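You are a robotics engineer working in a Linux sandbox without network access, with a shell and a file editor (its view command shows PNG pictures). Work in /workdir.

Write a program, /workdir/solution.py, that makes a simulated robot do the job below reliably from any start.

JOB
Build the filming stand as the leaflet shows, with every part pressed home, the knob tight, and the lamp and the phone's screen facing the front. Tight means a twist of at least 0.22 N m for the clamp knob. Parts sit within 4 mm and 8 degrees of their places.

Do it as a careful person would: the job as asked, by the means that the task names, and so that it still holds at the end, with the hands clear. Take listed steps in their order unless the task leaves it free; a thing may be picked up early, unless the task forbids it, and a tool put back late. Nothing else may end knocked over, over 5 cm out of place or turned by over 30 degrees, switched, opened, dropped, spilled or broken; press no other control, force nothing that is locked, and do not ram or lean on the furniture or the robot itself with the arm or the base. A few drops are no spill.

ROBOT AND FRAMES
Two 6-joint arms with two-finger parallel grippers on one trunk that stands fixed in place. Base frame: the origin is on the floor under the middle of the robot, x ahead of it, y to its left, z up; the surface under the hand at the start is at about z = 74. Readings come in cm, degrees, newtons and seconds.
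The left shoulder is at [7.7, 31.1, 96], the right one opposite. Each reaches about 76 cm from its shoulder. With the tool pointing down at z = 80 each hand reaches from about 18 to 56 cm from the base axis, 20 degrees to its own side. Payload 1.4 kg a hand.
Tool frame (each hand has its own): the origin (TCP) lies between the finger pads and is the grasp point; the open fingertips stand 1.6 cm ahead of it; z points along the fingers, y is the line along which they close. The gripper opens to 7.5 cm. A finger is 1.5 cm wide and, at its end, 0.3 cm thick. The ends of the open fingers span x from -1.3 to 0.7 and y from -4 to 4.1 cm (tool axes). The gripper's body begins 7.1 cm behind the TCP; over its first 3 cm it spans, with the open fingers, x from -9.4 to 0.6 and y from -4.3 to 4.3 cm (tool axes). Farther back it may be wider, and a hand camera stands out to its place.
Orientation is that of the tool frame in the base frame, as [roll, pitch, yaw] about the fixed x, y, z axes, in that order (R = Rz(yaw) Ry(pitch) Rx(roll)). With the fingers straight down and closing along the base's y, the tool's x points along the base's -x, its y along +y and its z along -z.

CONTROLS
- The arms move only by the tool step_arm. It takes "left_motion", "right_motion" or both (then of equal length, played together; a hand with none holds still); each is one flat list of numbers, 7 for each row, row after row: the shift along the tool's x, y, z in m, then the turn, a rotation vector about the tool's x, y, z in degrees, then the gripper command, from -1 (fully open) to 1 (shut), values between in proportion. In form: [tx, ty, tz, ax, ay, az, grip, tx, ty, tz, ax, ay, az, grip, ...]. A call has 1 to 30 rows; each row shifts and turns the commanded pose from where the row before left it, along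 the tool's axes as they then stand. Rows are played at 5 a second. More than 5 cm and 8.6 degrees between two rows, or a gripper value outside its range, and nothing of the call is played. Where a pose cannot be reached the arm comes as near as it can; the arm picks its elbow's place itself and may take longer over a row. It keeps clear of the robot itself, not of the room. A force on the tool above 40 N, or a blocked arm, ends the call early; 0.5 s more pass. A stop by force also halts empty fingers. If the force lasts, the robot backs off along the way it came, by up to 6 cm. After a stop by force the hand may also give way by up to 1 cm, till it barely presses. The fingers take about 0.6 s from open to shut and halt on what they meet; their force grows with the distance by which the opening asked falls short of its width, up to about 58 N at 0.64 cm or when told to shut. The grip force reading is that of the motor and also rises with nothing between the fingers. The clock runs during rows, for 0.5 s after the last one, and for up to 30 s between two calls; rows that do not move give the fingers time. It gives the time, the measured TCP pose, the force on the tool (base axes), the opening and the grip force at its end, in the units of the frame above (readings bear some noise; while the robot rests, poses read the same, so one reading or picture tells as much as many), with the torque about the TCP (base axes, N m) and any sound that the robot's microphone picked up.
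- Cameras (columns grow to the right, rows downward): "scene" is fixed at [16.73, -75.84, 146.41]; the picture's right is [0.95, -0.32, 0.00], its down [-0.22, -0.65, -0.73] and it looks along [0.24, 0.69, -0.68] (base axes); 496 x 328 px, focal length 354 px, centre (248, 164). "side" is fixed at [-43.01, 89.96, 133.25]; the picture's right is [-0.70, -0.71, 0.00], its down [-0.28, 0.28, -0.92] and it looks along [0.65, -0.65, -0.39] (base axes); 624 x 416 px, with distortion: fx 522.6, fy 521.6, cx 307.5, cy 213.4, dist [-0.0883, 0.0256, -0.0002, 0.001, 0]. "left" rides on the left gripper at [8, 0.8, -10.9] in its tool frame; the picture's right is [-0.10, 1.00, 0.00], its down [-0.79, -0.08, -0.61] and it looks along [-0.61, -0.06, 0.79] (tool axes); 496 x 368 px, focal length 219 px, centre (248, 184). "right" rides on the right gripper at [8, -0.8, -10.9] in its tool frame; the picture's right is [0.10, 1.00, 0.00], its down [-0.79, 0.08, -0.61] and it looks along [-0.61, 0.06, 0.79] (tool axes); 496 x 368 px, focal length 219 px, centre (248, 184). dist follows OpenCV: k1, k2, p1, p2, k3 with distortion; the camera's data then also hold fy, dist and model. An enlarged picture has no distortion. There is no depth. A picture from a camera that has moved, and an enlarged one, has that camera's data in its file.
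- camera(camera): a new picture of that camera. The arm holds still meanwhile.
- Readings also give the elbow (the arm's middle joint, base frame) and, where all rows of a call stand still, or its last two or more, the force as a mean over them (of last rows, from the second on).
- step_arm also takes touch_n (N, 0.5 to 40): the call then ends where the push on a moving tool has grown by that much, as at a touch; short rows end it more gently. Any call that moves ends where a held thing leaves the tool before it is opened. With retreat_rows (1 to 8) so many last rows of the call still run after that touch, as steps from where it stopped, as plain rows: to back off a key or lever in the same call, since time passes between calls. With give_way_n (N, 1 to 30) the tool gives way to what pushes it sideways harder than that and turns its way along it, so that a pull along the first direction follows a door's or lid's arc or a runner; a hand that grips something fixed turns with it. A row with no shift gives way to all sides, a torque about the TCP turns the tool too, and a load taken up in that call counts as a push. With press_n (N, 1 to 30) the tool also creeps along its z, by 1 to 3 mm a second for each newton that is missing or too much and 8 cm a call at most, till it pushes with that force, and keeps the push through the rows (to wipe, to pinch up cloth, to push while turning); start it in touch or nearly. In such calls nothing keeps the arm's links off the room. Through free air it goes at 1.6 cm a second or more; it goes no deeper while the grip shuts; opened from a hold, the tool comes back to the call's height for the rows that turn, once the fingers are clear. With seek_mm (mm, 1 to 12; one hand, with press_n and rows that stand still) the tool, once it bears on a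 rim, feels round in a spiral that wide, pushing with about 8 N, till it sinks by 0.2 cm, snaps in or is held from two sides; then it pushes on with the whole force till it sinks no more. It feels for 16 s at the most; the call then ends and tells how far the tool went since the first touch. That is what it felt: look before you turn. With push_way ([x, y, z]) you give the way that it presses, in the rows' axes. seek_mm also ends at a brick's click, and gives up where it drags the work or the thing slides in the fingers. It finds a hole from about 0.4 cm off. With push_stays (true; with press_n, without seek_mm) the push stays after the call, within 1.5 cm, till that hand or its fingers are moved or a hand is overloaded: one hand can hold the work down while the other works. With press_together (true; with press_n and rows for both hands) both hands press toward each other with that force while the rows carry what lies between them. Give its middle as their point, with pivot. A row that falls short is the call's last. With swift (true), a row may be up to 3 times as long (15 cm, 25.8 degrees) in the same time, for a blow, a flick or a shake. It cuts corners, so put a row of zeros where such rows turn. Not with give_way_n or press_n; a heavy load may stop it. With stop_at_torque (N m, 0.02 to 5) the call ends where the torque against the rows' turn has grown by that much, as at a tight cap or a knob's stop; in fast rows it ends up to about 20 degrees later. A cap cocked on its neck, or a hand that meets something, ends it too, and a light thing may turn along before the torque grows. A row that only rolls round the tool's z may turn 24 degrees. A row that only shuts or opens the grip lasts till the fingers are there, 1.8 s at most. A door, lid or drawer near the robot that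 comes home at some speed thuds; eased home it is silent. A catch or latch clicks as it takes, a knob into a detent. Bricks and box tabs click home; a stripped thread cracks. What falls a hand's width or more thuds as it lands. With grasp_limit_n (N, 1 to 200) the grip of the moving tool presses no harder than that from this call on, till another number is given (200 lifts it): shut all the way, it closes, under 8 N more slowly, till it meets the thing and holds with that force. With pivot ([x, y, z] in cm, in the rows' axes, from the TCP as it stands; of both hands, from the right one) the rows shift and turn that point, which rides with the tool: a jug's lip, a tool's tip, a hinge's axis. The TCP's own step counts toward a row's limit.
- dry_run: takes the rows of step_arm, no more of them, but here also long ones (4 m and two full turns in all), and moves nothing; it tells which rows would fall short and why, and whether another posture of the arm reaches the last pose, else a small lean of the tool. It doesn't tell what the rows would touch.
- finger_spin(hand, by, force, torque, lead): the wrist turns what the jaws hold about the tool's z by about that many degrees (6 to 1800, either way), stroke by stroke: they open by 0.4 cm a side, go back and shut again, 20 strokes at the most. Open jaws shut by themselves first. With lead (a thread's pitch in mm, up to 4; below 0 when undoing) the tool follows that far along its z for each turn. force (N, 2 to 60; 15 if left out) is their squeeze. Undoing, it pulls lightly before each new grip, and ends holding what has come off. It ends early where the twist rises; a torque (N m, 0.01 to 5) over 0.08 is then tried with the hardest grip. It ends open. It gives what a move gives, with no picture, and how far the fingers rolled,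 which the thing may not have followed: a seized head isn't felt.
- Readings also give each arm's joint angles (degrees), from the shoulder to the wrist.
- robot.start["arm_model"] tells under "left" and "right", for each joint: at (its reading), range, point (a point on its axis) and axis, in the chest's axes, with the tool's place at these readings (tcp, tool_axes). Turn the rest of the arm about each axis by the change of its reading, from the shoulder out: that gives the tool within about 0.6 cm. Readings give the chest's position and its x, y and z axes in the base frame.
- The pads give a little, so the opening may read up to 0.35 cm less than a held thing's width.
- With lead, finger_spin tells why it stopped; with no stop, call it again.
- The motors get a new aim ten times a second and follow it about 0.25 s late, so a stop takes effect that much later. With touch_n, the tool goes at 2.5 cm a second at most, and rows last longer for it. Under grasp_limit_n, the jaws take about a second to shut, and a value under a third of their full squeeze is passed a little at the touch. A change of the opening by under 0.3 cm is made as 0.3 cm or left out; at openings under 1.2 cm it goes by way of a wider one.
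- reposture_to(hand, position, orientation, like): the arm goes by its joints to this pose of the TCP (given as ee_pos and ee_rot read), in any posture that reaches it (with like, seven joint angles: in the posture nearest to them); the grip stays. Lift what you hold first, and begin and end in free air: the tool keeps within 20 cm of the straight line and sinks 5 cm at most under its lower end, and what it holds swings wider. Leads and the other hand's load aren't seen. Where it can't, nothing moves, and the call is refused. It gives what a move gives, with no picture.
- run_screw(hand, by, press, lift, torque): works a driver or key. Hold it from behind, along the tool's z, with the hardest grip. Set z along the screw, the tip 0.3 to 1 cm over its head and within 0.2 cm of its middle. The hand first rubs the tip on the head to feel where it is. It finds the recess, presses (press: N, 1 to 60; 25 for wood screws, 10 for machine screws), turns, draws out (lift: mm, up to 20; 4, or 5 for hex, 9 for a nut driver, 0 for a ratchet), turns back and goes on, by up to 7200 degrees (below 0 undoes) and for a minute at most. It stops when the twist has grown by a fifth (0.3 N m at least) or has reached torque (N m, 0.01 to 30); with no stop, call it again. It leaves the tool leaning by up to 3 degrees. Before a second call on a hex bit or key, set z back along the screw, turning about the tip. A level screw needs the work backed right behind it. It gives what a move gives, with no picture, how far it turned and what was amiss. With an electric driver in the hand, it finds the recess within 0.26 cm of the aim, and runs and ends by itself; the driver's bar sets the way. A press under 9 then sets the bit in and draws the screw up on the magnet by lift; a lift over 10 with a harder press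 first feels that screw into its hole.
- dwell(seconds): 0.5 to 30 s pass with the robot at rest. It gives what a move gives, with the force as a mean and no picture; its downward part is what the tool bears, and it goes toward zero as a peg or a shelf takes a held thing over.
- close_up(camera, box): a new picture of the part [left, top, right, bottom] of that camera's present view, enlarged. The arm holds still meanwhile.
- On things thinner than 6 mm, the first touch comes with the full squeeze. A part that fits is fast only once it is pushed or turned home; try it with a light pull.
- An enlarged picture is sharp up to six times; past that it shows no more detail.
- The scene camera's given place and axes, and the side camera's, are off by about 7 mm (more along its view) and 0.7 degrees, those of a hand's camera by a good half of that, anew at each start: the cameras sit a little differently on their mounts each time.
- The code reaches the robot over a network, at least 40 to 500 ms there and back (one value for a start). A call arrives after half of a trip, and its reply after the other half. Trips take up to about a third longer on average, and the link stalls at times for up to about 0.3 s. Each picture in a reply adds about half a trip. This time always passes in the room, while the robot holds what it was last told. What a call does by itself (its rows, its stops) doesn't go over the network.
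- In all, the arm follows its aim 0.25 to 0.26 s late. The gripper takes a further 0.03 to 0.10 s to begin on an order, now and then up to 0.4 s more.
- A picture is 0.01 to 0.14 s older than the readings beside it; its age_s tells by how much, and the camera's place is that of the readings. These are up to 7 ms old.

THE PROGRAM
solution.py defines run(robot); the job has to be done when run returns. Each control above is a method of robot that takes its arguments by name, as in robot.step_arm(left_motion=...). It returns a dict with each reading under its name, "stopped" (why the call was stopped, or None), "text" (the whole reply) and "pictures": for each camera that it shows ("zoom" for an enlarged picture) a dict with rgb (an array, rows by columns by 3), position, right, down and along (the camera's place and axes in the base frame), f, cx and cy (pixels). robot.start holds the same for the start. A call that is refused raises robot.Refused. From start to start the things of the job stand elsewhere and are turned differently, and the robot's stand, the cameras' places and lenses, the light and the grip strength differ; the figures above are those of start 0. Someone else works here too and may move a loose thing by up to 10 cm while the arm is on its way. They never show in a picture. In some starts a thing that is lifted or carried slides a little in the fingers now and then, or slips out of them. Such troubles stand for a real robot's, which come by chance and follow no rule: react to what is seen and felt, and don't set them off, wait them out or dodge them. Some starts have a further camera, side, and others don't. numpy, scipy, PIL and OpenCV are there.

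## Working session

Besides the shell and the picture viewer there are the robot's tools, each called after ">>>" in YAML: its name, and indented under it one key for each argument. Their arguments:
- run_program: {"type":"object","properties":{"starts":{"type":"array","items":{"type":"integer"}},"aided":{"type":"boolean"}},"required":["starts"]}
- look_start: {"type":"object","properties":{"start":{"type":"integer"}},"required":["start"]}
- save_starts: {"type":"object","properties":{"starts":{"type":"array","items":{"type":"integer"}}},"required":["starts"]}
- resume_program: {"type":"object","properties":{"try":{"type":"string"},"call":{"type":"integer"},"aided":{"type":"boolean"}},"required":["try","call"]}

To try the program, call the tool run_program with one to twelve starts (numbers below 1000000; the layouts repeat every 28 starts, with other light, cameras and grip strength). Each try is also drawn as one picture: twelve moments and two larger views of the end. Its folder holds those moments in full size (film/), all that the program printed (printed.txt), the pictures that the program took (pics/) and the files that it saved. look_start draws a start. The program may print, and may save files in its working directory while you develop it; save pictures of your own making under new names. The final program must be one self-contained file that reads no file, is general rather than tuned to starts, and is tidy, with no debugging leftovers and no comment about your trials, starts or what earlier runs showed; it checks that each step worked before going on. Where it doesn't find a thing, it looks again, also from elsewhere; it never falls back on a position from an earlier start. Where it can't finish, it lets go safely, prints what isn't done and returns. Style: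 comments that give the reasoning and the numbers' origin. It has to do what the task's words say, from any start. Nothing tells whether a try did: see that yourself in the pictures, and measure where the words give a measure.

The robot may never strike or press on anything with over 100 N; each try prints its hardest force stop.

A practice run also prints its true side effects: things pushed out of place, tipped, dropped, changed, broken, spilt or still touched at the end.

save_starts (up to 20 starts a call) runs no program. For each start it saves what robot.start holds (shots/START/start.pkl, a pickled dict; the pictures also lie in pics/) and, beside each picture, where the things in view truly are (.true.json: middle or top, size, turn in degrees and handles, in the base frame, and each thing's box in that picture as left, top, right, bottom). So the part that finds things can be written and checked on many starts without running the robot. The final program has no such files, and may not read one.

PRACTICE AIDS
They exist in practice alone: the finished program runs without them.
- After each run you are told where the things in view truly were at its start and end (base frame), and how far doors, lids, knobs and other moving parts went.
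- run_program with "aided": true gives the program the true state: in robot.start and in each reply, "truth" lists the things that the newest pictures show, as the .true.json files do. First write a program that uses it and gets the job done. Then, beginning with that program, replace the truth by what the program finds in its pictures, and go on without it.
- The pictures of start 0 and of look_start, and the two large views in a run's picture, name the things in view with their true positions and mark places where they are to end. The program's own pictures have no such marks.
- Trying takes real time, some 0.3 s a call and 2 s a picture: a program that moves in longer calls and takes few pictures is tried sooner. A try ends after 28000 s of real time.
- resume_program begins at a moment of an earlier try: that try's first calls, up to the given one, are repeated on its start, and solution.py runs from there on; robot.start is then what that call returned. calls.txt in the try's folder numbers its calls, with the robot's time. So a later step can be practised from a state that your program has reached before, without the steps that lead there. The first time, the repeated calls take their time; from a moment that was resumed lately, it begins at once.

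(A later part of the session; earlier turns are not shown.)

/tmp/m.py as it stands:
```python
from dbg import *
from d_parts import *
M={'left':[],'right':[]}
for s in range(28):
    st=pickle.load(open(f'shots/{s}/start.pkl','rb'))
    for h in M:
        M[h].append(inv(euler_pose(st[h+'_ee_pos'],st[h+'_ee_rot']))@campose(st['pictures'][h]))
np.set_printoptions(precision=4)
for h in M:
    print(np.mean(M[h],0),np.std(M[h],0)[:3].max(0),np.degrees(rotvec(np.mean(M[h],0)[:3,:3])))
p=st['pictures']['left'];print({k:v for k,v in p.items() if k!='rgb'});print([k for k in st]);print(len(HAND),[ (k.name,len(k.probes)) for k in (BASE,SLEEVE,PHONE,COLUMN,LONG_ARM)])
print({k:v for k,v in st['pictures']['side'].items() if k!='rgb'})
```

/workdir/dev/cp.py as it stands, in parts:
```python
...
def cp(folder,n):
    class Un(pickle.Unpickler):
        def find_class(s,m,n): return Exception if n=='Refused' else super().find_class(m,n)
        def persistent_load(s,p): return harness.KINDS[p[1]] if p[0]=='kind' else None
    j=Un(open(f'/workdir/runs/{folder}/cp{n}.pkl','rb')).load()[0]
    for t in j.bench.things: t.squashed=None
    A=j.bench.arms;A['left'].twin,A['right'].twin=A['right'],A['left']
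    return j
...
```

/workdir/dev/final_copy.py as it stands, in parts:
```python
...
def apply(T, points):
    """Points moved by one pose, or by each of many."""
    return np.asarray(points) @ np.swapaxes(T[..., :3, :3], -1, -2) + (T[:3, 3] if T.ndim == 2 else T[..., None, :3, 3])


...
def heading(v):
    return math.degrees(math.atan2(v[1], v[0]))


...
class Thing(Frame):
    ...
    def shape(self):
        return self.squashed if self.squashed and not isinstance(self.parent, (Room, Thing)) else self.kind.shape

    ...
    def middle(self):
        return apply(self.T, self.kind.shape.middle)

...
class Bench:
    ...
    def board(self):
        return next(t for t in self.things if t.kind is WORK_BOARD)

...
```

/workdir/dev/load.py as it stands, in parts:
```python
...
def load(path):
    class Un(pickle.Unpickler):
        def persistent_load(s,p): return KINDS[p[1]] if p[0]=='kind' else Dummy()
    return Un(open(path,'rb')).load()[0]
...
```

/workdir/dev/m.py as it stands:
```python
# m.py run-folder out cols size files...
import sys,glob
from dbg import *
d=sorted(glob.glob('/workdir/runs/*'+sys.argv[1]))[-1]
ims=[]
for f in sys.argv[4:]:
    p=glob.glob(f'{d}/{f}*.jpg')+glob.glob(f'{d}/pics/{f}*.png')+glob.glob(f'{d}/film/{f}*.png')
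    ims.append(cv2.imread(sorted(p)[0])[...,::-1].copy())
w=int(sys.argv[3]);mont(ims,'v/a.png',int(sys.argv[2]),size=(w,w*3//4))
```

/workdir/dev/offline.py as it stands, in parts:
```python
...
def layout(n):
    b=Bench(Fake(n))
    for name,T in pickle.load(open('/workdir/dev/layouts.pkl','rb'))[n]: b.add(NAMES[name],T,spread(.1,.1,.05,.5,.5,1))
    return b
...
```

```bash
cd /workdir && sed -n '/STEP windscreen/,$p' runs/055_start129/log.txt | grep -v direct | cut -c1-200 | head -14; sed -n '/STEP lamp/,/826 t=/p' runs/055_start129/log.txt | cut -c1-200;  ./py dev/m.py 055_start139 3 420 o063 o064 o065 o066 o067 225; cat src/d_parts.py
```

```text
[1032 t=1787 cpu=190] STEP windscreen 
  adopt windscreen 0.30 clear [71.4 -6.4 75.6] tilt 89 1 views
[1035 t=1798 cpu=197] GRASP windscreen right cost 12.9 slant 43 skew at [71.4 -6.4 75.6] grip [-1.28 -1.25  1.82]
  o240 [1037] windscreen sup 0.82 n 163 d [ 0.02 -0.06  0.01 -0.01 -0.04  0.01] true [71.5, -6.8, 75.5] yaw -123.0 tilt 89 est-true [-0.08  0.38  0.13]
  settle 6 calls: [-0.1   0.65  0.21  0.31 -0.37  0.35] -> [-0.06  0.08 -0.34  0.03 -0.69 -0.31]
  settle 6 calls: [-0.09  0.71  0.08  0.41 -0.86  0.54] -> [-0.25 -0.11 -0.65 -0.12 -0.29 -0.9 ]
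[1053 t=1825 cpu=197] SAYS Trying again: the fingers did not close on the windscreen as planned.
CHECKPOINT 1056 windscreen
[1056 t=1830 cpu=197] STEP windscreen 
  adopt windscreen 0.30 clear [72.2 -5.1 75.6] tilt 89 1 views
[1058 t=1832 cpu=203] GRASP windscreen right cost 21.3 slant 55 skew at [72.2 -5.1 75.6] grip [-1.29 -1.21  2.53]
  o242 [1061] windscreen sup 0.86 n 166 d [-0.15  0.11  0.   -0.26  0.12 -0.03] true [72.3, -5.6, 75.5] yaw -125.0 tilt 89 est-true [-0.16  0.55  0.15]
  settle 2 calls: [ 0.37 -0.07  0.42  0.16 -0.63 -0.23] -> [ 0.03 -0.05 -0.04  0.12  0.15  0.09]
  settle 2 calls: [ 0.29 -0.16  0.23  0.3  -0.67  0.05] -> [ 0.06 -0.03  0.07  0.45  0.13  0.59]
[802 t=1417 cpu=156] STEP lamp 
  adopt lamp 0.37 clear [ 54.3 -37.3  75.4] tilt 84 1 views
[805 t=1428 cpu=157] GRASP lamp right cost 6.0 slant 2  at [ 54.3 -37.3  75.4] grip [0.   0.7  4.36]
  o184 [808] lamp sup 0.03 n 244 d [ 0.07 -0.04  0.01 -0.06  0.01 -0.13] true [58.6, -46.7, 75.1] yaw 166.0 tilt 91 est-true [-4.3   9.38  0.29]
[808 t=1438 cpu=157] SAYS Trying again: the lamp is not where it was.
CHECKPOINT 811 lamp
[811 t=1441 cpu=157] STEP lamp 
  adopt lamp 0.33 clear [ 58.8 -46.4  75.1] tilt 91 1 views
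[813 t=1444 cpu=158] GRASP lamp right cost 17.5 slant 40  at [ 58.8 -46.4  75.1] grip [2.65 0.54 4.3 ]
  o186 [815] lamp sup 0.83 n 272 d [-0.14 -0.02 -0.05 -0.99 -0.09 -0.23] true [58.6, -46.7, 75.1] yaw 166.0 tilt 91 est-true [ 0.12  0.26 -0.03]
  settle 0 calls: [ 0.12  0.01 -0.01 -0.22 -0.23  0.14] -> [ 0.12  0.01 -0.01 -0.22 -0.23  0.14]
  settle 5 calls: [ 0.03  0.05 -0.13 -0.12  0.01  0.16] -> [-0.05  0.04 -0.07 -0.1   0.64  0.2 ]
[823 t=1459 cpu=158] SAYS Trying again: the fingers did not close on the lamp as planned.
CHECKPOINT 826 lamp
[826 t=1463 cpu=158] STEP lamp afresh
from c_kinematics import *

# --------------------------------------------------------------------------------------
# The kit. Sizes are measured from enlarged pictures, to about 0.2 mm. Each thing's frame has
# its origin in the middle of its underside, z up as it sits in the stand, the front at -y.
# --------------------------------------------------------------------------------------
TABLE, BOARD = 74.0, 74.6  # heights of the table top and of the work board on it
PAD = 0.7                  # the middle of a grip lies this far ahead of the TCP, 0.8 cm from the fingertips


class Kind:
    """A sort of thing: its look, a plainer body for clearance, and how it can rest and be held.

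    turns: its symmetry about z. rests: the directions of its own that can point down, of which
    the first few (steady) are safe to put it down on. grips: (middle, closing axis, width, cost).
    """

    def __init__(self, name, solids, body=None, turns=1, rests=(-Z,), steady=1, grips=(), mass=0.03, soft=False):
        self.name, self.turns, self.grips, self.mass, self.soft = name, turns, grips, mass, soft
        size = np.ptp(np.vstack([s.corners for s in solids]), axis=0).max()
        self.shape, self.body = Shape(solids, 0.12 if size < 30 else 0.5), Shape(body or solids, None)
        self.symmetries = np.array([turn(Z, 360 * k / turns) for k in range(turns)])
        self.rests = [self.resting(down) for down in rests]
        self.steady = self.rests[:steady]

    def resting(self, down):
        """Its pose on the plane z = 0 with this direction of its own pointing down."""
        R = swing(unit(np.array(down, float)), -Z)
        return shift(*-apply(R, self.shape.middle)[:2], -apply(R, self.shape.corners)[:, 2].min()) @ R

    def probes(self):
        return surface(self.body.solids, max(0.6, self.body.reach / 9))[0]

    def skin(self):
        return surface(self.body.solids, 0.4)[0]


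def both_ways(middle, width, cost=0.0):
    return [(middle, X, width, cost), (middle, Y, width, cost)]


def all_round(height, width):
    return [((0, 0, height), turn(Z, angle)[:3, 0], width, 0.0) for angle in range(0, 180, 15)]


def stand_arm(name, length, colour):
    bar = box(length - 2.89, 1.76, 0, 1.57, colour, ((length + 0.51) / 2, 0))
    return Kind(name, walls((3.39, 3.39), (2.11, 2.11), 0, 2, colour) + bar
                + walls((2.38, 2.38), (1.29, 1.29), 0, 1.99, colour, (length, 0)),
                box(3.4, 3.4, 0, 2, colour) + bar + box(2.4, 2.4, 0, 2, colour, (length, 0)),
                rests=[-Z, Z, (0.5 / length, 1, 0), (0.5 / length, -1, 0)], steady=4,
                grips=[((0, 0, 1.25), Y, 3.4, 0), ((3.9, 0, 1.15), Y, 1.76, 1.5), ((3.9, 0, 0.8), Z, 1.57, 3),
                       ((length, 0, 1.25), Y, 2.4, 4)])


def holed(wide, deep, holes):
    """A wooden block with the mouths of its holes (x, y, width, depth) drawn on top."""
    return box(wide, deep, 0, 2.2, "wood") + [box(w, d, 2.2, 2.21, "hole", (x, y))[0] for x, y, w, d in holes]


PEG = box(1.19, 1.19, 0, 1.4, "black", radius=0.05)
SOCKET, FRAME = (0, 2.5), (6.8, -3.4)

BASE = Kind("base", box(20, 14, 0, 1.2, "dark", radius=0.2) + walls((3.78, 3.78), (2.1, 2.1), 1.2, 3.4, "dark", SOCKET)
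            + walls((3.8, 5.6), (3.2, 5.0), 1.2, 1.79, "dark", FRAME) + box(6.05, 1.82, 1.2, 1.22, "white", (-5.49, -5.4)),
            box(20, 14, 0, 1.2, "dark") + box(3.8, 3.8, 1.2, 3.4, "dark", SOCKET) + box(3.8, 5.6, 1.2, 1.8, "dark", FRAME),
            grips=both_ways((*SOCKET, 2.4), 3.8), mass=1.4)
REMOTE = Kind("shutter remote", box(3.0, 4.8, 0, 1.56, "white", radius=0.28) + lathe([(0.91, 1.56), (0.91, 1.6)], "red"),
              box(3.0, 4.8, 0, 1.6, "white"), turns=2, rests=[-Z, X, Z], steady=2,
              grips=[((0, 0, 1.55), X, 3.0, 0), ((0, 0, 1.55), Y, 4.8, 0.5), ((0, 0, 1.1), X, 3.0, 0.5)])
COLUMN = Kind("column", box(1.95, 1.95, 0, 2.2, "metal") + box(3.17, 3.17, 2.2, 2.56, "metal")
              + box(1.95, 1.95, 2.56, 13.78, "metal") + lathe([(0.4, 13.78), (0.4, 15.6)], "metal", sides=12),
              box(1.96, 1.96, 0, 15.6, "metal") + box(3.2, 3.2, 2.2, 2.6, "metal"),
              turns=4, rests=[(1, 0, 0.054), -Z], mass=0.15,
              grips=[g for z, cost in ((1.1, 1.5), (4, 0.8), (6, 0.3), (8, 0), (10, 0.2), (12.4, 0.6)) for g in both_ways((0, 0, z), 2.0, cost)])
SLEEVE = Kind("sleeve", walls((3.17, 3.17), (2.11, 2.11), 0, 1.8, "black"), box(3.2, 3.2, 0, 1.8, "black"),
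              turns=4, rests=[-Z, X], grips=both_ways((0, 0, 1.2), 3.2))
SHORT_ARM, LONG_ARM = stand_arm("short arm", 7.5, "red"), stand_arm("long arm", 11.5, "blue")
MEDIUM_ARM = stand_arm("medium arm", 8.0, "yellow")
KNOB = Kind("clamp knob", lathe([(1.81, 0), (1.81, 1.79), (1.61, 1.99)], "black")
            + lathe([(0.45, -0.01), (0.45, 0)], "hole", sides=12),
            lathe([(1.87, 0), (1.87, 2.0)], "black", sides=12), turns=24, rests=[-Z, X, Z], steady=2, grips=all_round(1.2, 3.6))
CRADLE = Kind("cradle", PEG + box(15.6, 1.78, 1.4, 1.73, "light") + walls((15.6, 1.78), (15.0, 1.01), 1.73, 3.39, "light"),
              PEG + box(15.6, 1.8, 1.4, 3.4, "light"), turns=2, rests=[Y, Z], mass=0.05,
              grips=[((x, 0, 2.6), Y, 1.8, (x / 4) ** 2) for x in (0, -2.5, 2.5, -5, 5, -6.8, 6.8)]
              + [((x, 0, 2.4), Z, 2.0, (x / 4) ** 2) for x in (-2.6, 2.6, -3.8, 3.8, -5.5, 5.5)])
LAMP = Kind("lamp", PEG + box(2.18, 2.18, 1.4, 2.0, "black", radius=0.08) + box(6.4, 1.94, 2.0, 6.6, "black", radius=0.3)
            + box(5.8, 0.04, 2.28, 6.29, "led", (0, -0.99)),
            PEG + box(2.2, 2.2, 1.4, 2.0, "black") + box(6.4, 2.0, 2.0, 6.6, "black"),
            rests=[(0, 1, 0.02), (0, -1, 0.02), X, -X, Z], steady=2, mass=0.08,
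            grips=[((0, 0, 4.6), Y, 2.0, 0), ((0, 0, 5.5), Y, 2.0, 0.2), ((0, 0, 4.3), X, 6.4, 0.6), ((0, 0, 5.2), X, 6.4, 0.7),
                   ((0, 0, 3.2), X, 6.4, 0.7), ((2.2, 0, 4.3), Z, 4.6, 1.2), ((-2.2, 0, 4.3), Z, 4.6, 1.2), ((0, 0, 1.7), X, 2.2, 1.5)])
MICROPHONE = Kind("microphone", PEG + box(2.2, 2.2, 1.4, 2.59, "black", radius=0.08)
                  + lathe([(0.8, 2.59), (0.8, 5.95), (0.65, 6.1)], "metal"),
                  PEG + box(2.2, 2.2, 1.4, 2.6, "black") + lathe([(0.85, 2.6), (0.85, 6.1)], "metal", sides=8),
                  turns=4, rests=[(1, 0, 0.088)],
                  grips=both_ways((0, 0, 2.3), 2.2) + both_ways((0, 0, 1.9), 2.2, 0.3) + both_ways((0, 0, 4.0), 1.6, 0.4)
                  + both_ways((0, 0, 5.1), 1.6, 0.6) + [((0, 0, 3.05), Z, 6.1, 4)])
PHONE = Kind("phone", box(14.8, 0.88, 0, 7.1, "purple", radius=0.35) + box(14.2, 0.02, 0.22, 6.88, "black", (0, -0.45))
             + box(14.2, 0.02, 0.1, 7.0, "purple", (0, 0.45)),
             box(14.8, 0.9, 0, 7.1, "purple"), rests=[Y, -Y], steady=0, mass=0.19,
             grips=[((x, 0, z), Y, 0.9, (x / 2.5) ** 2 + 0.2 * (z < 5)) for x in (0, -2, 2, -4, 4) for z in (5.4, 4.0)]
             + [((x, y, 3.55), Z, 7.1, 8) for x in (-2.5, 2.5) for y in (-0.5, 0.5)])
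WINDSCREEN = Kind("windscreen", lathe([(1.48, 0), (1.645, 0.6), (1.645, 2.8), (1.31, 3.59), (0.59, 4.0)], "orange"),
                  lathe([(1.62, 0), (1.62, 3.2), (1.0, 4.0)], "orange", sides=12), turns=24, rests=[X, -Z], steady=2,
                  grips=all_round(1.3, 3.1) + all_round(2.5, 3.1), mass=0.005, soft=True)
PHONE_BLOCK = Kind("phone block", holed(7, 18, [(-2, 0, 1.06, 15.2), (1.8, 0, 1.36, 1.36)]), box(7, 18, 0, 2.2, "wood"))
# The phone hides much of its block, so at first the two are sought as one.
PHONE_IN_BLOCK = Kind("phone in its block", PHONE_BLOCK.shape.solids + box(0.88, 14.8, 2.2, 7.55, "phone", (-2, 0), 0.35))
PARTS_BLOCK = Kind("parts block", holed(11, 19, [(-3, 7, 2.16, 2.16), (3, 0, 1.36, 1.36), (-3, -6, 1.36, 1.36)]),
                   box(11, 19, 0, 2.2, "wood"))
LEAFLET = Kind("leaflet", box(42, 0.1, 0, 29.7, "white"), box(44, 2, -1, 30.7, "white"), rests=[(0, 0.5, -0.866)])
WORK_BOARD = Kind("work board", box(84, 35, 0, 0.6, "mat"), turns=2)


# --------------------------------------------------------------------------------------
# The hand, in the tool frame, from the description and from pictures of it.
# --------------------------------------------------------------------------------------
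def finger(side, opening, tip=1.33, grow=0.0):
    """Two wedges; the tips close a little ahead of the roots."""
    rings = [[(x, side * y, z) for x, y in ((front + grow, inner), (back - grow, inner),
                                             (front + grow, opening / 2 + thick + grow),
                                             (back - grow, opening / 2 + 0.8 * thick + grow))]
             for z, front, back, thick in ((tip, 0.62, -0.5, 0.29), (-1.2, 0.6, -2.9, 0.76), (-5.6, 0.8, -6.6, 2.39))
             for inner in [opening / 2 - 0.035 + 0.05 * (1.33 - z) - grow / 2]]
    return [Solid(rings[0] + rings[1], "black"), Solid(rings[1] + rings[2], "black")]


PALM = (box(10.2, 8.8, -9.5, -7.1, "black", (-4.4, 0)) + lathe([(3.2, -19), (3.2, -9.5)], "black", (-4.4, 0), 8)
        + box(9.6, 2.4, -13.0, -11.6, "black", (3.3, 0)) + box(3.6, 4.6, -14.2, -10.4, "black", (9.3, 0)))


@functools.lru_cache(None)
def hand_outline(opening, camera):
    """What the hand hides; its own camera is left out when that camera is the one that looks."""
    roots = box(9.3, opening + 4.9, -7.1, -5.6, "black", (-3.85, 0))
    return Shape(finger(1, opening, 1.42, 0.09) + finger(-1, opening, 1.42, 0.09) + roots + PALM[:4 if camera else 2], None)


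def hand_probes():
    """Small balls (x, y, z, radius, side) that cover the shut hand; side says which way a ball goes on opening."""
    tip, wedge = finger(1, 0, 1.5, 0.04)
    root = box(9.3, 2.2, -7.1, -5.6, "black", (-3.85, 1.3))
    rows = [np.c_[points * (1, side, 1), np.full(len(points), radius), np.full(len(points), side)]
            for solids, spacing, radius in (([tip], 0.7, 0.0), ([wedge] + root, 1.6, 0.3))
            for points in [surface(solids, spacing)[0]] for side in (1, -1)]
    palm = surface([Solid(s.corners - 0.3 * np.sign(s.corners - s.corners.mean(0)), "black") for s in PALM], 1.6)[0]
    return np.vstack(rows + [np.c_[palm, np.full(len(palm), 0.6), np.zeros(len(palm))]])


HAND = hand_probes()


def hand_points(opening):
    """The middles of these balls at one opening, or at each of many."""
    return HAND[:, :3] + np.multiply.outer(np.asarray(opening) / 2, np.outer(HAND[:, 4], Y))


# Larger balls (link, centre, radius) for the whole arm; link 6 is the tool.
ARM_BALLS = ([(1, (0, 0, z), 5.0) for z in (2, 9, 16, 24)] + [(2, (-5.5, 0, z), 4.8) for z in (3, 10, 17, 24)]
             + [(3, (0, 0, 6), 4.8), (3, (-4, 0, 7), 4.0)]
             + [(6, centre, radius) for centre, radius in (((-4.4, 0, -15), 4.0), ((-6, 0, -7), 6.0), ((-2, 0, -7), 6.0),
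                                                           ((-1, 0, -1.5), 4.2), ((3, 0, -12.3), 2.0), ((9.3, 0, -12.3), 2.8))])
BALL_RADII = np.array([radius for _, _, radius in ARM_BALLS])
UPPER_BALLS, LINK_BALLS = (sum(link < last for link, _, _ in ARM_BALLS) for last in (2, 6))
FINGER_BALL = LINK_BALLS + 3


def arm_balls(frames):
    return np.stack([frames[..., link, :3, :3] @ np.array(centre, float) + frames[..., link, :3, 3]
                     for link, centre, _ in ARM_BALLS], -2)


def ball_gaps(ours, theirs):
    """The gap between each ball of one arm and each of another."""
    return np.linalg.norm(ours[..., :, None, :] - theirs[..., None, :, :], axis=-1) - BALL_RADII[:, None] - BALL_RADII


# The beam, the shoulders and the pole, with the margin that the robot keeps from them (found with dry_run).
TRUNK = Shape(box(32.8, 87, 79.3, 85.9, "black") + box(12, 12, 85, 170, "black")
              + [lathe([(6.2, 85), (6.2, 100)], "black", foot(side)[:2], 12)[0] for side in SIDES], None)
```

View /workdir/v/a.png

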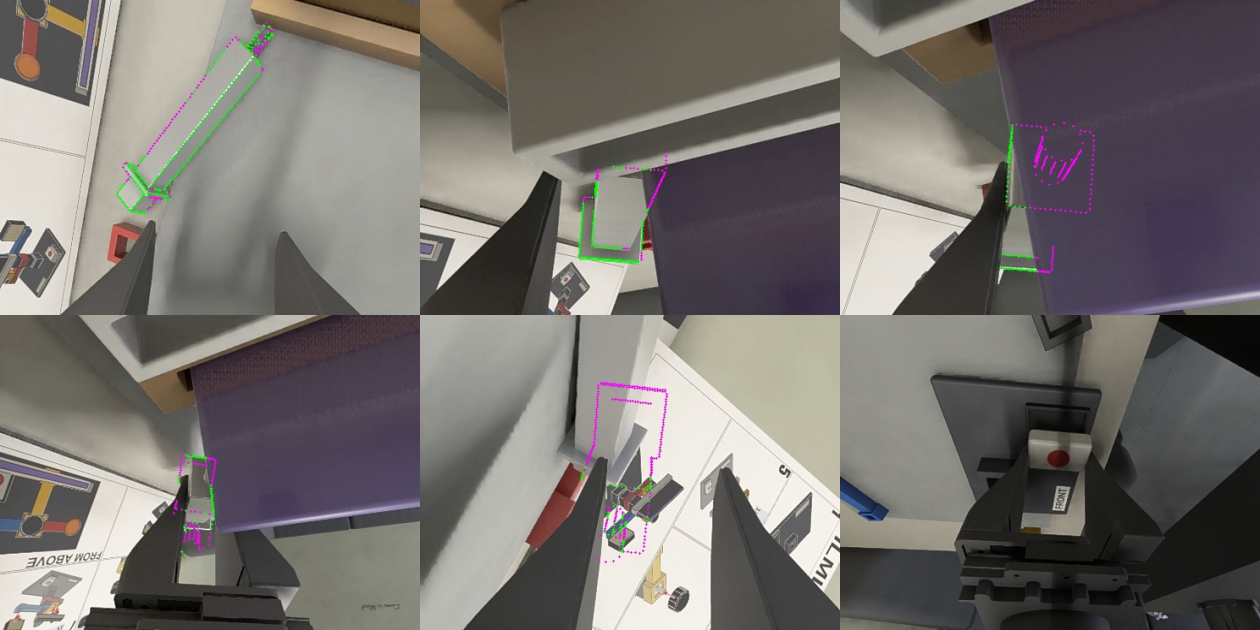

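```bash
cd /workdir && cat dev/harness.py dev/cp.py | head -150; grep -n "base sup\|blocked" runs/055_start139/log.txt | cut -c1-260
```

```text
from offline import *
import traceback
LOG=open('log.txt','w')
def log(*a): print(*a,file=LOG,flush=True)
DEG=np.array([1,1,1,57.3,57.3,57.3])
Link.n=property(lambda s:s.robot.n);Link.truth=property(lambda s:s.robot.truth);Link.last=property(lambda s:s.robot.last)
class Proxy:
    def __init__(s,r): s._r=r;s.start=r.start;s.Refused=r.Refused;s.n=0;s.last=r.start;s.truth=r.start.get('truth');s.verbose=False
    def __getattr__(s,name):
        f=getattr(s._r,name)
        def call(**k):
            s.n+=1
            try: r=f(**k)
            except s.Refused as e: log('  REFUSED',name,str(e)[:300]);raise
            if r.get('truth'): s.truth=r['truth']
            if 't' in r: s.last=r
            known=('t','stopped','text','pictures','truth','chest position','chest axes')
            extra={a:b for a,b in r.items() if a not in known and not any(a.endswith(e) for e in('_ee_pos','_ee_rot','_ft_force','_ft_torque','_width','_gripper_force','_joint angles','_elbow','_mean force','stops so far',"z of",'of its own'))}
            if r.get('stopped') or extra or s.verbose: log(f'  [{s.n} t={r.get("t")}]',name,{a:b for a,b in k.items() if 'motion' not in a},'stopped:',r.get('stopped'),extra)
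            return r
        return call
def from_truth(bench,n):
    T=fulltruth(n%28);things={}
    for t in T:
        k=NAMES[t['name']];C=candidates(t)
        th=bench.add(k,C[0],spread(.1,.1,.05,.5,.5,1));th.cands=C;th.truthname=t['name']
    return bench.things
def disambiguate(bench,th,view):
    if len(th.cands)==1: return
    view.camera=view.eye.T
    others=[(t.kind.shape,t.T) for t in bench.things if t is not th and t.kind is not WORK_BOARD]
    F=[fit([view],[(th.kind.shape,np.eye(4))],C,spread(.5,.5,.3,2,2,3),others) for C in th.cands]
    i=int(np.argmax([f.support for f in F]));log('  cands',th.name,[round(f.support,2) for f in F])
    th.reset(bench.room,th.cands[i],spread(.3,.3,.1,1,1,2));bench.lay(th)
    if F[i].support>.4: th.cands=[th.cands[i]]
def truth_of(robot,th):
    c=[t for t in robot.truth or [] if NAMES.get(t['name']) is th.kind]
    if not c: return None
    t=min(c,key=lambda t:norm(t['centre']-th.middle))
    return f"true {t['centre']} yaw {t['yaw']} tilt {t['tilt']} est-true {th.middle-t['centre']}"
COUNT=[0]
def patch():
    obs=Bench.observe
    def observe(self,view,thing,*a,**k):
        T0=thing.T;f=obs(self,view,thing,*a,**k)
        if not hasattr(view,'img'): view.img=None;COUNT[0]+=1;view.no=COUNT[0]
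        if not thing.checked and thing.parent is self.room and not thing.tumbled: return f
        view.camera=view.eye.T
        view.img=draw(view,[(thing.shape,thing.T if f.support>=.35 else f.T)],[(t.kind.shape,t.T) for t in self.things if t is not thing and t.kind is not WORK_BOARD],img=view.img)
        cv2.imwrite(f'o{view.no:03d}.jpg',view.img[...,::-1])
        log(f'  o{view.no} [{self.robot.n}] {thing.name} sup {f.support:.2f} n {f.count} d {between(T0,f.T)*DEG}',truth_of(self.robot,thing) or '')
        return f
    Bench.observe=observe
    st=Arm.settle
    def settle(self,T,point,allowed,*a,**k):
        e0=lever(point-self.T[:3,3])@between(self.T,T);n=self.robot.n;r=st(self,T,point,allowed,*a,**k)
        log(f'  settle {self.robot.n-n} calls: {e0*DEG} -> {lever(point-self.T[:3,3])@between(self.T,T)*DEG}');return r
    Arm.settle=settle
import os,json,d_parts
KINDS={k.name:k for k in vars(d_parts).values() if isinstance(k,Kind)}
def save(obj,robot,tag=''):
    class Pk(pickle.Pickler):
        def persistent_id(s,o):
            if isinstance(o,Kind): return ('kind',o.name)
            if isinstance(o,Proxy): return ('robot',0)
    for o in (obj,getattr(obj,'scout',obj)):
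        for a in ('survey','move_base'): getattr(o,'__dict__',{}).pop(a,None)
    with open(f'cp{robot.n}.pkl','wb') as f: Pk(f).dump((obj,robot.n,robot.truth,robot.last,COUNT[0]))
    log('CHECKPOINT',robot.n,tag)
def resumed(robot):
    """state saved by an earlier try, if this is a resumed one"""
    if robot.start.get('t',9)<.5: return None
    def when(f,n): return float([l.split()[1] for l in open(f'/workdir/runs/{f}/calls.txt') if l.split()[0]==n][0])
    folder,n=min((l.split() for l in open('/workdir/resume.txt') if l.strip()),key=lambda a:abs(when(*a)-robot.start['t']));robot=Proxy(robot)
    class Un(pickle.Unpickler):
        def find_class(s,m,n): return robot.Refused if n=='Refused' else super().find_class(m,n)
        def persistent_load(s,p): return KINDS[p[1]] if p[0]=='kind' else robot
    obj,robot.n,robot.truth,robot.last,COUNT[0]=Un(open(f'/workdir/runs/{folder}/cp{n}.pkl','rb')).load();patch()
    for t in obj.bench.things: t.squashed=None
    if not isinstance(obj.robot,Link):
        obj.robot=obj.bench.robot=Link(robot)
        for a in obj.bench.arms.values(): a.robot=obj.robot
    A=obj.bench.arms;A['left'].twin,A['right'].twin=A['right'],A['left']
    for a in A.values(): a.aim=None
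    return robot,obj
# load a checkpoint offline: j=cp('044_start68',901)
from aid import *
import harness
def cp(folder,n):
    class Un(pickle.Unpickler):
        def find_class(s,m,n): return Exception if n=='Refused' else super().find_class(m,n)
        def persistent_load(s,p): return harness.KINDS[p[1]] if p[0]=='kind' else None
    j=Un(open(f'/workdir/runs/{folder}/cp{n}.pkl','rb')).load()[0]
    for t in j.bench.things: t.squashed=None
    A=j.bench.arms;A['left'].twin,A['right'].twin=A['right'],A['left']
    return j
def goal_of(j,step): 
    return next(g for i,(k,g) in enumerate(k_job.leaflet(j.base,j.placed)) if i==step)
47:  o35 [84] base sup 0.76 n 449 d [ 0.06  0.15  0.18  0.13  0.08 -0.15] true [45.5, -5.3, 76.3] yaw -174.0 tilt 0 est-true [-0.01 -0.23  0.09]
76:  o46 [125] base sup 0.69 n 406 d [ 0.07 -0.2   0.   -0.21  0.23 -0.43] true [45.5, -5.3, 76.3] yaw -174.0 tilt 0 est-true [ 0.03 -0.31  0.09]
80:  [135 t=427.0] step_arm {} stopped: stopped in row 30 (right hand): the arm was blocked; the commanded pose is now the measured one {'stopped in row 30 (right hand)': 'the arm was blocked; the commanded pose is now the measured one'}
82:  o47 [141] base sup 0.77 n 720 d [ 0.01 -0.02  0.51  0.21 -0.19 -0.42] true [42.1, 11.3, 76.3] yaw -156.0 tilt 0 est-true [ 0.31 -0.2   0.01]
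85:  o48 [147] base sup 0.68 n 423 d [-0.12 -0.18  0.01  0.12  0.28  0.15] true [42.1, 11.3, 76.3] yaw -156.0 tilt 0 est-true [ 0.27 -0.35  0.09]
90:  o49 [161] base sup 0.62 n 441 d [ 0.17 -0.08  0.16  0.02 -0.03 -0.02] true [31.5, 15.3, 76.2] yaw -90.0 tilt 1 est-true [ 0.06 -0.16  0.1 ]
93:  o50 [163] base sup 0.65 n 367 d [ 0.19 -0.09 -0.01 -0.19 -0.43 -0.27] true [31.5, 15.3, 76.2] yaw -90.0 tilt 1 est-true [ 0.13 -0.16  0.17]
98:  o51 [173] base sup 0.59 n 443 d [-0.41  0.07  0.1  -0.12 -0.12 -0.53] true [35.5, 14.7, 76.2] yaw -93.0 tilt 1 est-true [ 0.06 -0.12  0.1 ]
114:  o56 [189] base sup 0.76 n 353 d [ 0.21 -0.09 -0.06 -0.04 -0.42  0.13] true [35.5, 14.7, 76.2] yaw -93.0 tilt 1 est-true [ 0.14 -0.16  0.17]
118:  o57 [193] base sup 0.78 n 254 d [-0.05  0.09  0.11  0.22 -0.58  0.12] true [35.5, 14.7, 76.2] yaw -93.0 tilt 1 est-true [ 0.08 -0.17  0.16]
121:  o58 [195] base sup 0.52 n 670 d [ 1.03  0.7  -0.91 -0.04 -0.66 -0.05] true [35.5, 14.7, 76.2] yaw -93.0 tilt 1 est-true [ 0.1  -0.14  0.16]
123:  o59 [196] base sup 0.62 n 389 d [ 0.09  0.03 -0.1  -0.12 -0.34  0.23] true [35.5, 14.7, 76.2] yaw -93.0 tilt 1 est-true [ 0.22 -0.18  0.14]
125:  o60 [197] base sup 0.75 n 200 d [ 0.    0.05 -0.01  0.32 -0.47 -0.15] true [35.5, 14.7, 76.2] yaw -93.0 tilt 1 est-true [ 0.22 -0.19  0.14]
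130:  o61 [204] base sup 0.68 n 225 d [ 0.02  0.08  0.    0.08 -0.46 -0.11] true [35.5, 14.7, 76.2] yaw -93.0 tilt 1 est-true [ 0.22 -0.19  0.14]
```

View /workdir/runs/055_start139/film.png

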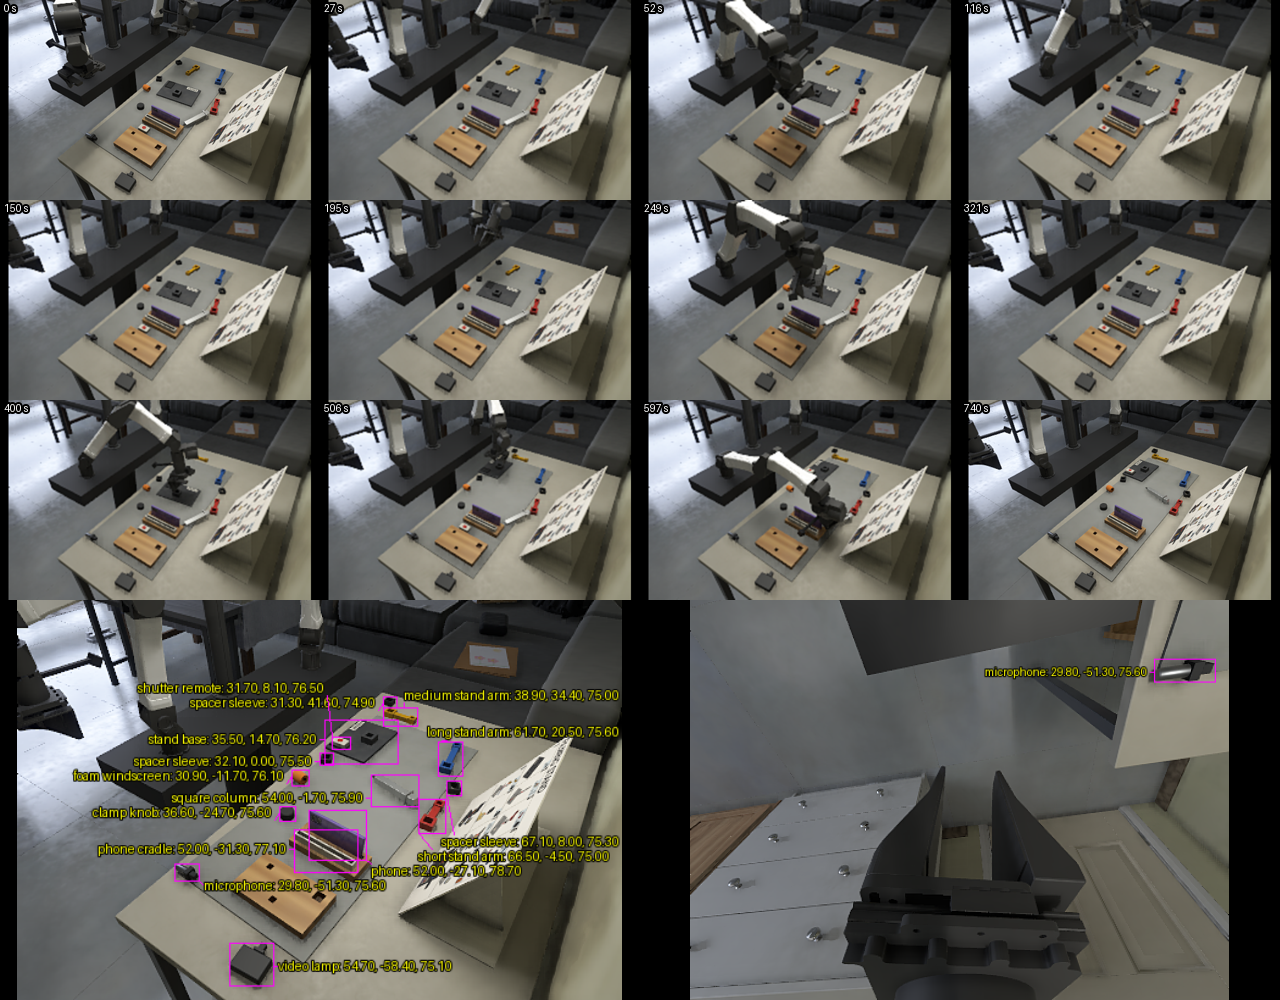

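```bash
cd /workdir && cat > dev/y1.py <<'E'
import glob,re,sys,json
import numpy as np
for d in sorted(glob.glob('/workdir/runs/0[45]*')):
    try: L=open(d+'/log.txt').read()
    except: continue
    if 'STEP base' not in L: continue
    n=int(d.split('start')[1])
    tr=json.load(open(glob.glob(f'/workdir/shots/{n%28}/pics/*scene*.true.json')[0]))
    tr=tr if isinstance(tr,list) else tr.get('things',tr)
    t0={t['name']:np.array(t['centre']) for t in tr}
    out=[]
    for key,name in (('phone','phone'),('cradle','phone cradle'),('knob','clamp knob')):
        m=re.search(r'STEP (?:clamp )?%s.*?\] (?:clamp )?%s sup [^\n]*?true \[([^\]]*)\]'%(key,key),L,re.S)
        if m and name in t0: out.append(f"{key} {(np.array(eval(m.group(1)))-t0[name]).round(1)[:2]} from {t0[name][:2]}")
    b=re.findall(r'base sup [^\n]*?true \[([^\]]*)\] yaw (\S+)',L)
    print(d.split('/')[-1],n%28,'base',b[0] if b else '',b[-1] if b else '',L.count('dragged off'),'blocked' if 'blocked' in L else '',*out)
E
./py dev/y1.py | cut -c1-260
```

```text
042_start68 12 base ('52.1, 2.2, 76.3', '-87.0') ('37.0, 9.6, 76.3', '-94.0') 1 
042_start70 14 base ('45.3, -2.7, 76.3', '-90.0') ('35.8, 11.5, 76.3', '-90.0') 2  phone [-0.3  0.5] from [ 51.3 -18.7] cradle [-0.3  0.4] from [ 51.3 -22.5] knob [-0.3  0.5] from [ 36.3 -19.5]
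042_start74 18 base ('46.1, 2.2, 76.3', '-92.0') ('36.4, 12.5, 76.3', '-89.0') 1  phone [0.2 0.9] from [ 51.5 -14. ] cradle [0.  0.1] from [ 52.1 -21.4] knob [0. 0.] from [ 38.6 -14.4]
044_start68 12 base ('52.1, 2.2, 76.3', '-87.0') ('38.4, 12.7, 76.3', '-90.0') 1  phone [-0.1  0.1] from [ 48.4 -12.1] cradle [0.  0.1] from [ 48.5 -15.9] knob [0.  0.1] from [ 31.4 -13.9]
044_start75 19 base ('28.6, -8.3, 76.3', '-177.0') ('35.5, 13.6, 76.3', '-86.0') 2 blocked
044_start76 20 base ('47.7, -13.2, 76.3', '-87.0') ('35.2, 12.9, 76.3', '-88.0') 2  phone [-0.4  1. ] from [ 53.3 -32. ] cradle [-0.3  0.9] from [ 64.2 -39.3] knob [-0.4  0.8] from [ 36.3 -33.3]
044_start77 21 base ('52.8, 3.8, 76.3', '74.0') ('38.9, 15.3, 76.3', '-88.0') 4 
047_start84 0 base ('41.2, 4.0, 76.3', '-88.0') ('35.3, 13.1, 76.3', '-88.0') 1  phone [0.  0.2] from [ 47.9 -11.8] cradle [-0.1 -0.1] from [ 48.1 -15.5] knob [0. 0.] from [ 30.8 -14.8]
047_start87 3 base ('51.7, 9.6, 76.3', '90.0') ('39.3, 14.8, 76.3', '-86.0') 3  phone [-0.3  0.4] from [ 56.7 -12.7] cradle [0. 0.] from [ 30.6 -16.1] knob [-0.2  0.3] from [ 38.4 -10.9]
047_start89 5 base ('59.0, 1.7, 76.3', '95.0') ('35.2, 8.8, 76.3', '-91.0') 6  phone [-0.2  0.1] from [ 52. -15.] cradle [ 0.  -0.5] from [ 58.4 -42.6] knob [-0.2  0. ] from [ 35. -16.]
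047_start90 6 base ('57.1, 3.6, 76.3', '-13.0') ('38.0, 15.1, 76.3', '-89.0') 2  phone [-0.1  0.5] from [56.6 -8.7] cradle [-0.1  0.1] from [ 56.6 -12.5] knob [-0.1  0. ] from [43.1 -9.7]
047_start91 7 base ('35.5, 3.3, 76.3', '-88.0') ('36.3, 13.3, 76.3', '-87.0') 1  phone [0. 0.] from [ 42.  -12.5] cradle [0. 0.] from [19.7 -8.8] knob [0.  0.1] from [ 28.9 -13.2]
047_start92 8 base ('44.6, 5.6, 76.3', '-91.0') ('35.8, 10.7, 76.3', '-89.0') 1  phone [0. 0.] from [ 50.4 -10.5] cradle [0. 0.] from [ 50.4 -14.3] knob [-0.1  0. ] from [31.5 -7.6]
055_start116 4 base ('46.5, 10.4, 76.3', '5.0') ('41.2, 16.1, 76.3', '-90.0') 3  phone [0. 0.] from [59.4 -9.5] cradle [0. 0.] from [ 59.4 -13.3] knob [0. 0.] from [ 42.4 -10.4]
055_start121 9 base ('47.2, 1.1, 76.3', '21.0') ('39.6, 14.7, 76.3', '-91.0') 5  cradle [-0.2  0. ] from [ 69. -18.] knob [-0.1  0.1] from [ 39.8 -15.8]
055_start122 10 base ('46.0, 1.0, 76.3', '-90.0') ('35.3, 11.8, 76.3', '-89.0') 1  cradle [0. 0.] from [ 55.4 -41.8] knob [-0.2  0.2] from [ 34.3 -14.8]
055_start123 11 base ('36.0, -9.0, 76.3', '-90.0') ('36.0, -9.0, 76.3', '-90.0') 0 
055_start129 17 base ('53.2, 11.4, 76.3', '126.0') ('37.9, 10.8, 76.3', '-89.0') 5  phone [-0.2  0.1] from [55.6 -8.3] cradle [-0.2  0. ] from [ 55.5 -12.1] knob [-0.2  0. ] from [39.5 -6.7]
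055_start134 22 base ('46.0, -15.7, 76.3', '-168.0') ('36.3, 11.8, 76.3', '-88.0') 2  phone [-0.1  0.3] from [ 51.  -27.6] cradle [-0.1  0.3] from [ 51.  -31.4] knob [-0.1  0.3] from [ 34.  -28.7]
055_start135 23 base ('49.9, 12.0, 76.3', '16.0') ('34.8, 12.2, 76.3', '-90.0') 2  cradle [0.1 0. ] from [ 51.1 -14.1] knob [0.1 0.1] from [36.  -8.5]
055_start139 27 base ('45.5, -5.3, 76.3', '-174.0') ('35.5, 14.7, 76.2', '-93.0') 3 blocked
```

```bash
cd /workdir && cat > dev/y2.py <<'E'
from cp import *
import offline
for n in (82,173,205):
    j=cp('055_start139',n);b=j.bench
    print(n,'board',b.board.T[:3,3].round(1),round(heading(b.board.T[:,0]),1))
    print('   ',[(t.name[:6],t.middle[:2].round(1).tolist(),'B' if t.parent is b.board else '') for t in b.things])
print([(k.name[:6],apply(T,k.shape.middle)[:2].round(1).tolist()) for k,T in offline.layout(27)])
E
./py dev/y2.py; sed -n '125,175p' runs/055_start139/calls.txt | cut -c1-150; ls runs/055_start139/film
```

```text
82 board [ 45.  -11.5  74.1] -91.1
    [('work b', [45.0, -11.5], ''), ('parts ', [49.4, -44.5], 'B'), ('long a', [58.7, 20.3], 'B'), ('leafle', [79.8, -15.0], ''), ('clamp ', [35.1, -25.3], 'B'), ('sleeve', [29.9, -0.8], 'B'), ('cradle', [51.8, -31.3], 'B'), ('lamp', [54.4, -58.5], ''), ('phone ', [50.7, -29.5], 'B'), ('shutte', [45.2, -36.0], 'B'), ('base', [45.5, -5.5], 'B'), ('sleeve', [64.2, 8.5], ''), ('sleeve', [30.4, 20.9], 'B'), ('column', [61.7, -18.5], 'B'), ('microp', [29.2, -52.0], 'B'), ('short ', [65.8, -4.7], ''), ('medium', [41.9, 17.4], 'B'), ('windsc', [29.1, -12.2], 'B'), ('phone', [51.0, -26.9], 'B')]
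173 board [ 44.9 -11.5  74.1] -90.9
    [('work b', [44.9, -11.5], ''), ('parts ', [49.4, -44.5], 'B'), ('long a', [58.5, 20.3], 'B'), ('leafle', [79.8, -15.1], ''), ('clamp ', [35.0, -25.4], 'B'), ('sleeve', [29.8, -0.9], 'B'), ('cradle', [51.7, -31.3], 'B'), ('lamp', [54.4, -58.5], ''), ('phone ', [50.6, -29.6], 'B'), ('shutte', [45.1, -36.1], 'B'), ('base', [35.6, 14.6], 'B'), ('sleeve', [64.2, 8.4], ''), ('sleeve', [31.7, 41.5], ''), ('column', [61.6, -18.5], 'B'), ('microp', [29.2, -52.1], 'B'), ('short ', [65.8, -4.8], ''), ('medium', [39.3, 34.2], ''), ('windsc', [29.0, -12.3], 'B'), ('phone', [51.0, -27.0], 'B')]
205 board [ 45.3 -11.5  74.1] -90.5
    [('work b', [45.3, -11.5], ''), ('parts ', [50.1, -44.4], 'B'), ('long a', [58.7, 20.4], 'B'), ('leafle', [79.8, -15.0], ''), ('clamp ', [35.5, -25.4], 'B'), ('sleeve', [30.1, -0.9], 'B'), ('cradle', [52.2, -31.2], 'B'), ('lamp', [54.4, -58.5], ''), ('phone ', [51.2, -29.5], 'B'), ('shutte', [31.9, 7.9], ''), ('base', [35.7, 14.5], 'B'), ('sleeve', [64.2, 8.4], ''), ('sleeve', [31.7, 41.5], ''), ('column', [62.0, -18.3], 'B'), ('microp', [29.9, -52.1], 'B'), ('short ', [65.8, -4.7], ''), ('medium', [39.3, 34.2], ''), ('windsc', [29.4, -12.4], 'B'), ('phone', [51.5, -26.9], 'B')]
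125 400.8 s close_up
126 402.7 s step_arm
127 404.0 s step_arm
128 405.6 s step_arm
129 406.9 s step_arm
130 408.2 s step_arm
131 409.6 s step_arm
132 410.9 s step_arm
133 412.5 s step_arm
134 419.5 s step_arm
135 427.0 s step_arm
136 428.2 s reposture_to
137 429.5 s step_arm
138 431.1 s step_arm
139 433.1 s step_arm
140 438.3 s step_arm
141 438.7 s close_up
142 447.3 s step_arm
143 449.2 s step_arm
144 450.4 s reposture_to
145 457.3 s step_arm
146 459.1 s step_arm
147 459.5 s close_up
148 461.4 s step_arm
149 462.9 s step_arm
150 464.2 s step_arm
151 465.5 s step_arm
152 467.2 s step_arm
153 474.1 s step_arm
154 481.1 s step_arm
155 488.0 s step_arm
156 489.1 s step_arm
157 490.5 s step_arm
158 491.6 s step_arm
159 493.5 s step_arm
160 497.5 s step_arm
161 497.9 s close_up
162 506.4 s step_arm
163 506.9 s close_up
164 508.8 s step_arm
165 510.5 s step_arm
166 511.9 s step_arm
167 513.5 s step_arm
168 518.0 s step_arm
169 519.6 s step_arm
170 520.7 s step_arm
171 522.6 s step_arm
172 525.6 s step_arm
173 526.1 s close_up
174 534.6 s step_arm
175 537.9 s step_arm
00_0s.png
01_27s.png
02_52s.png
03_116s.png
04_150s.png
05_195s.png
06_249s.png
07_321s.png
08_400s.png
09_506s.png
10_597s.png
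11_740s.pngTraceback (most recent call last):
  File "/workdir/dev/y2.py", line 7, in <module>
    print([(k.name[:6],apply(T,k.shape.middle)[:2].round(1).tolist()) for k,T in offline.layout(27)])
                                                                                 ~~~~~~~~~~~~~~^^^^
TypeError: 'Bench' object is not iterable
```

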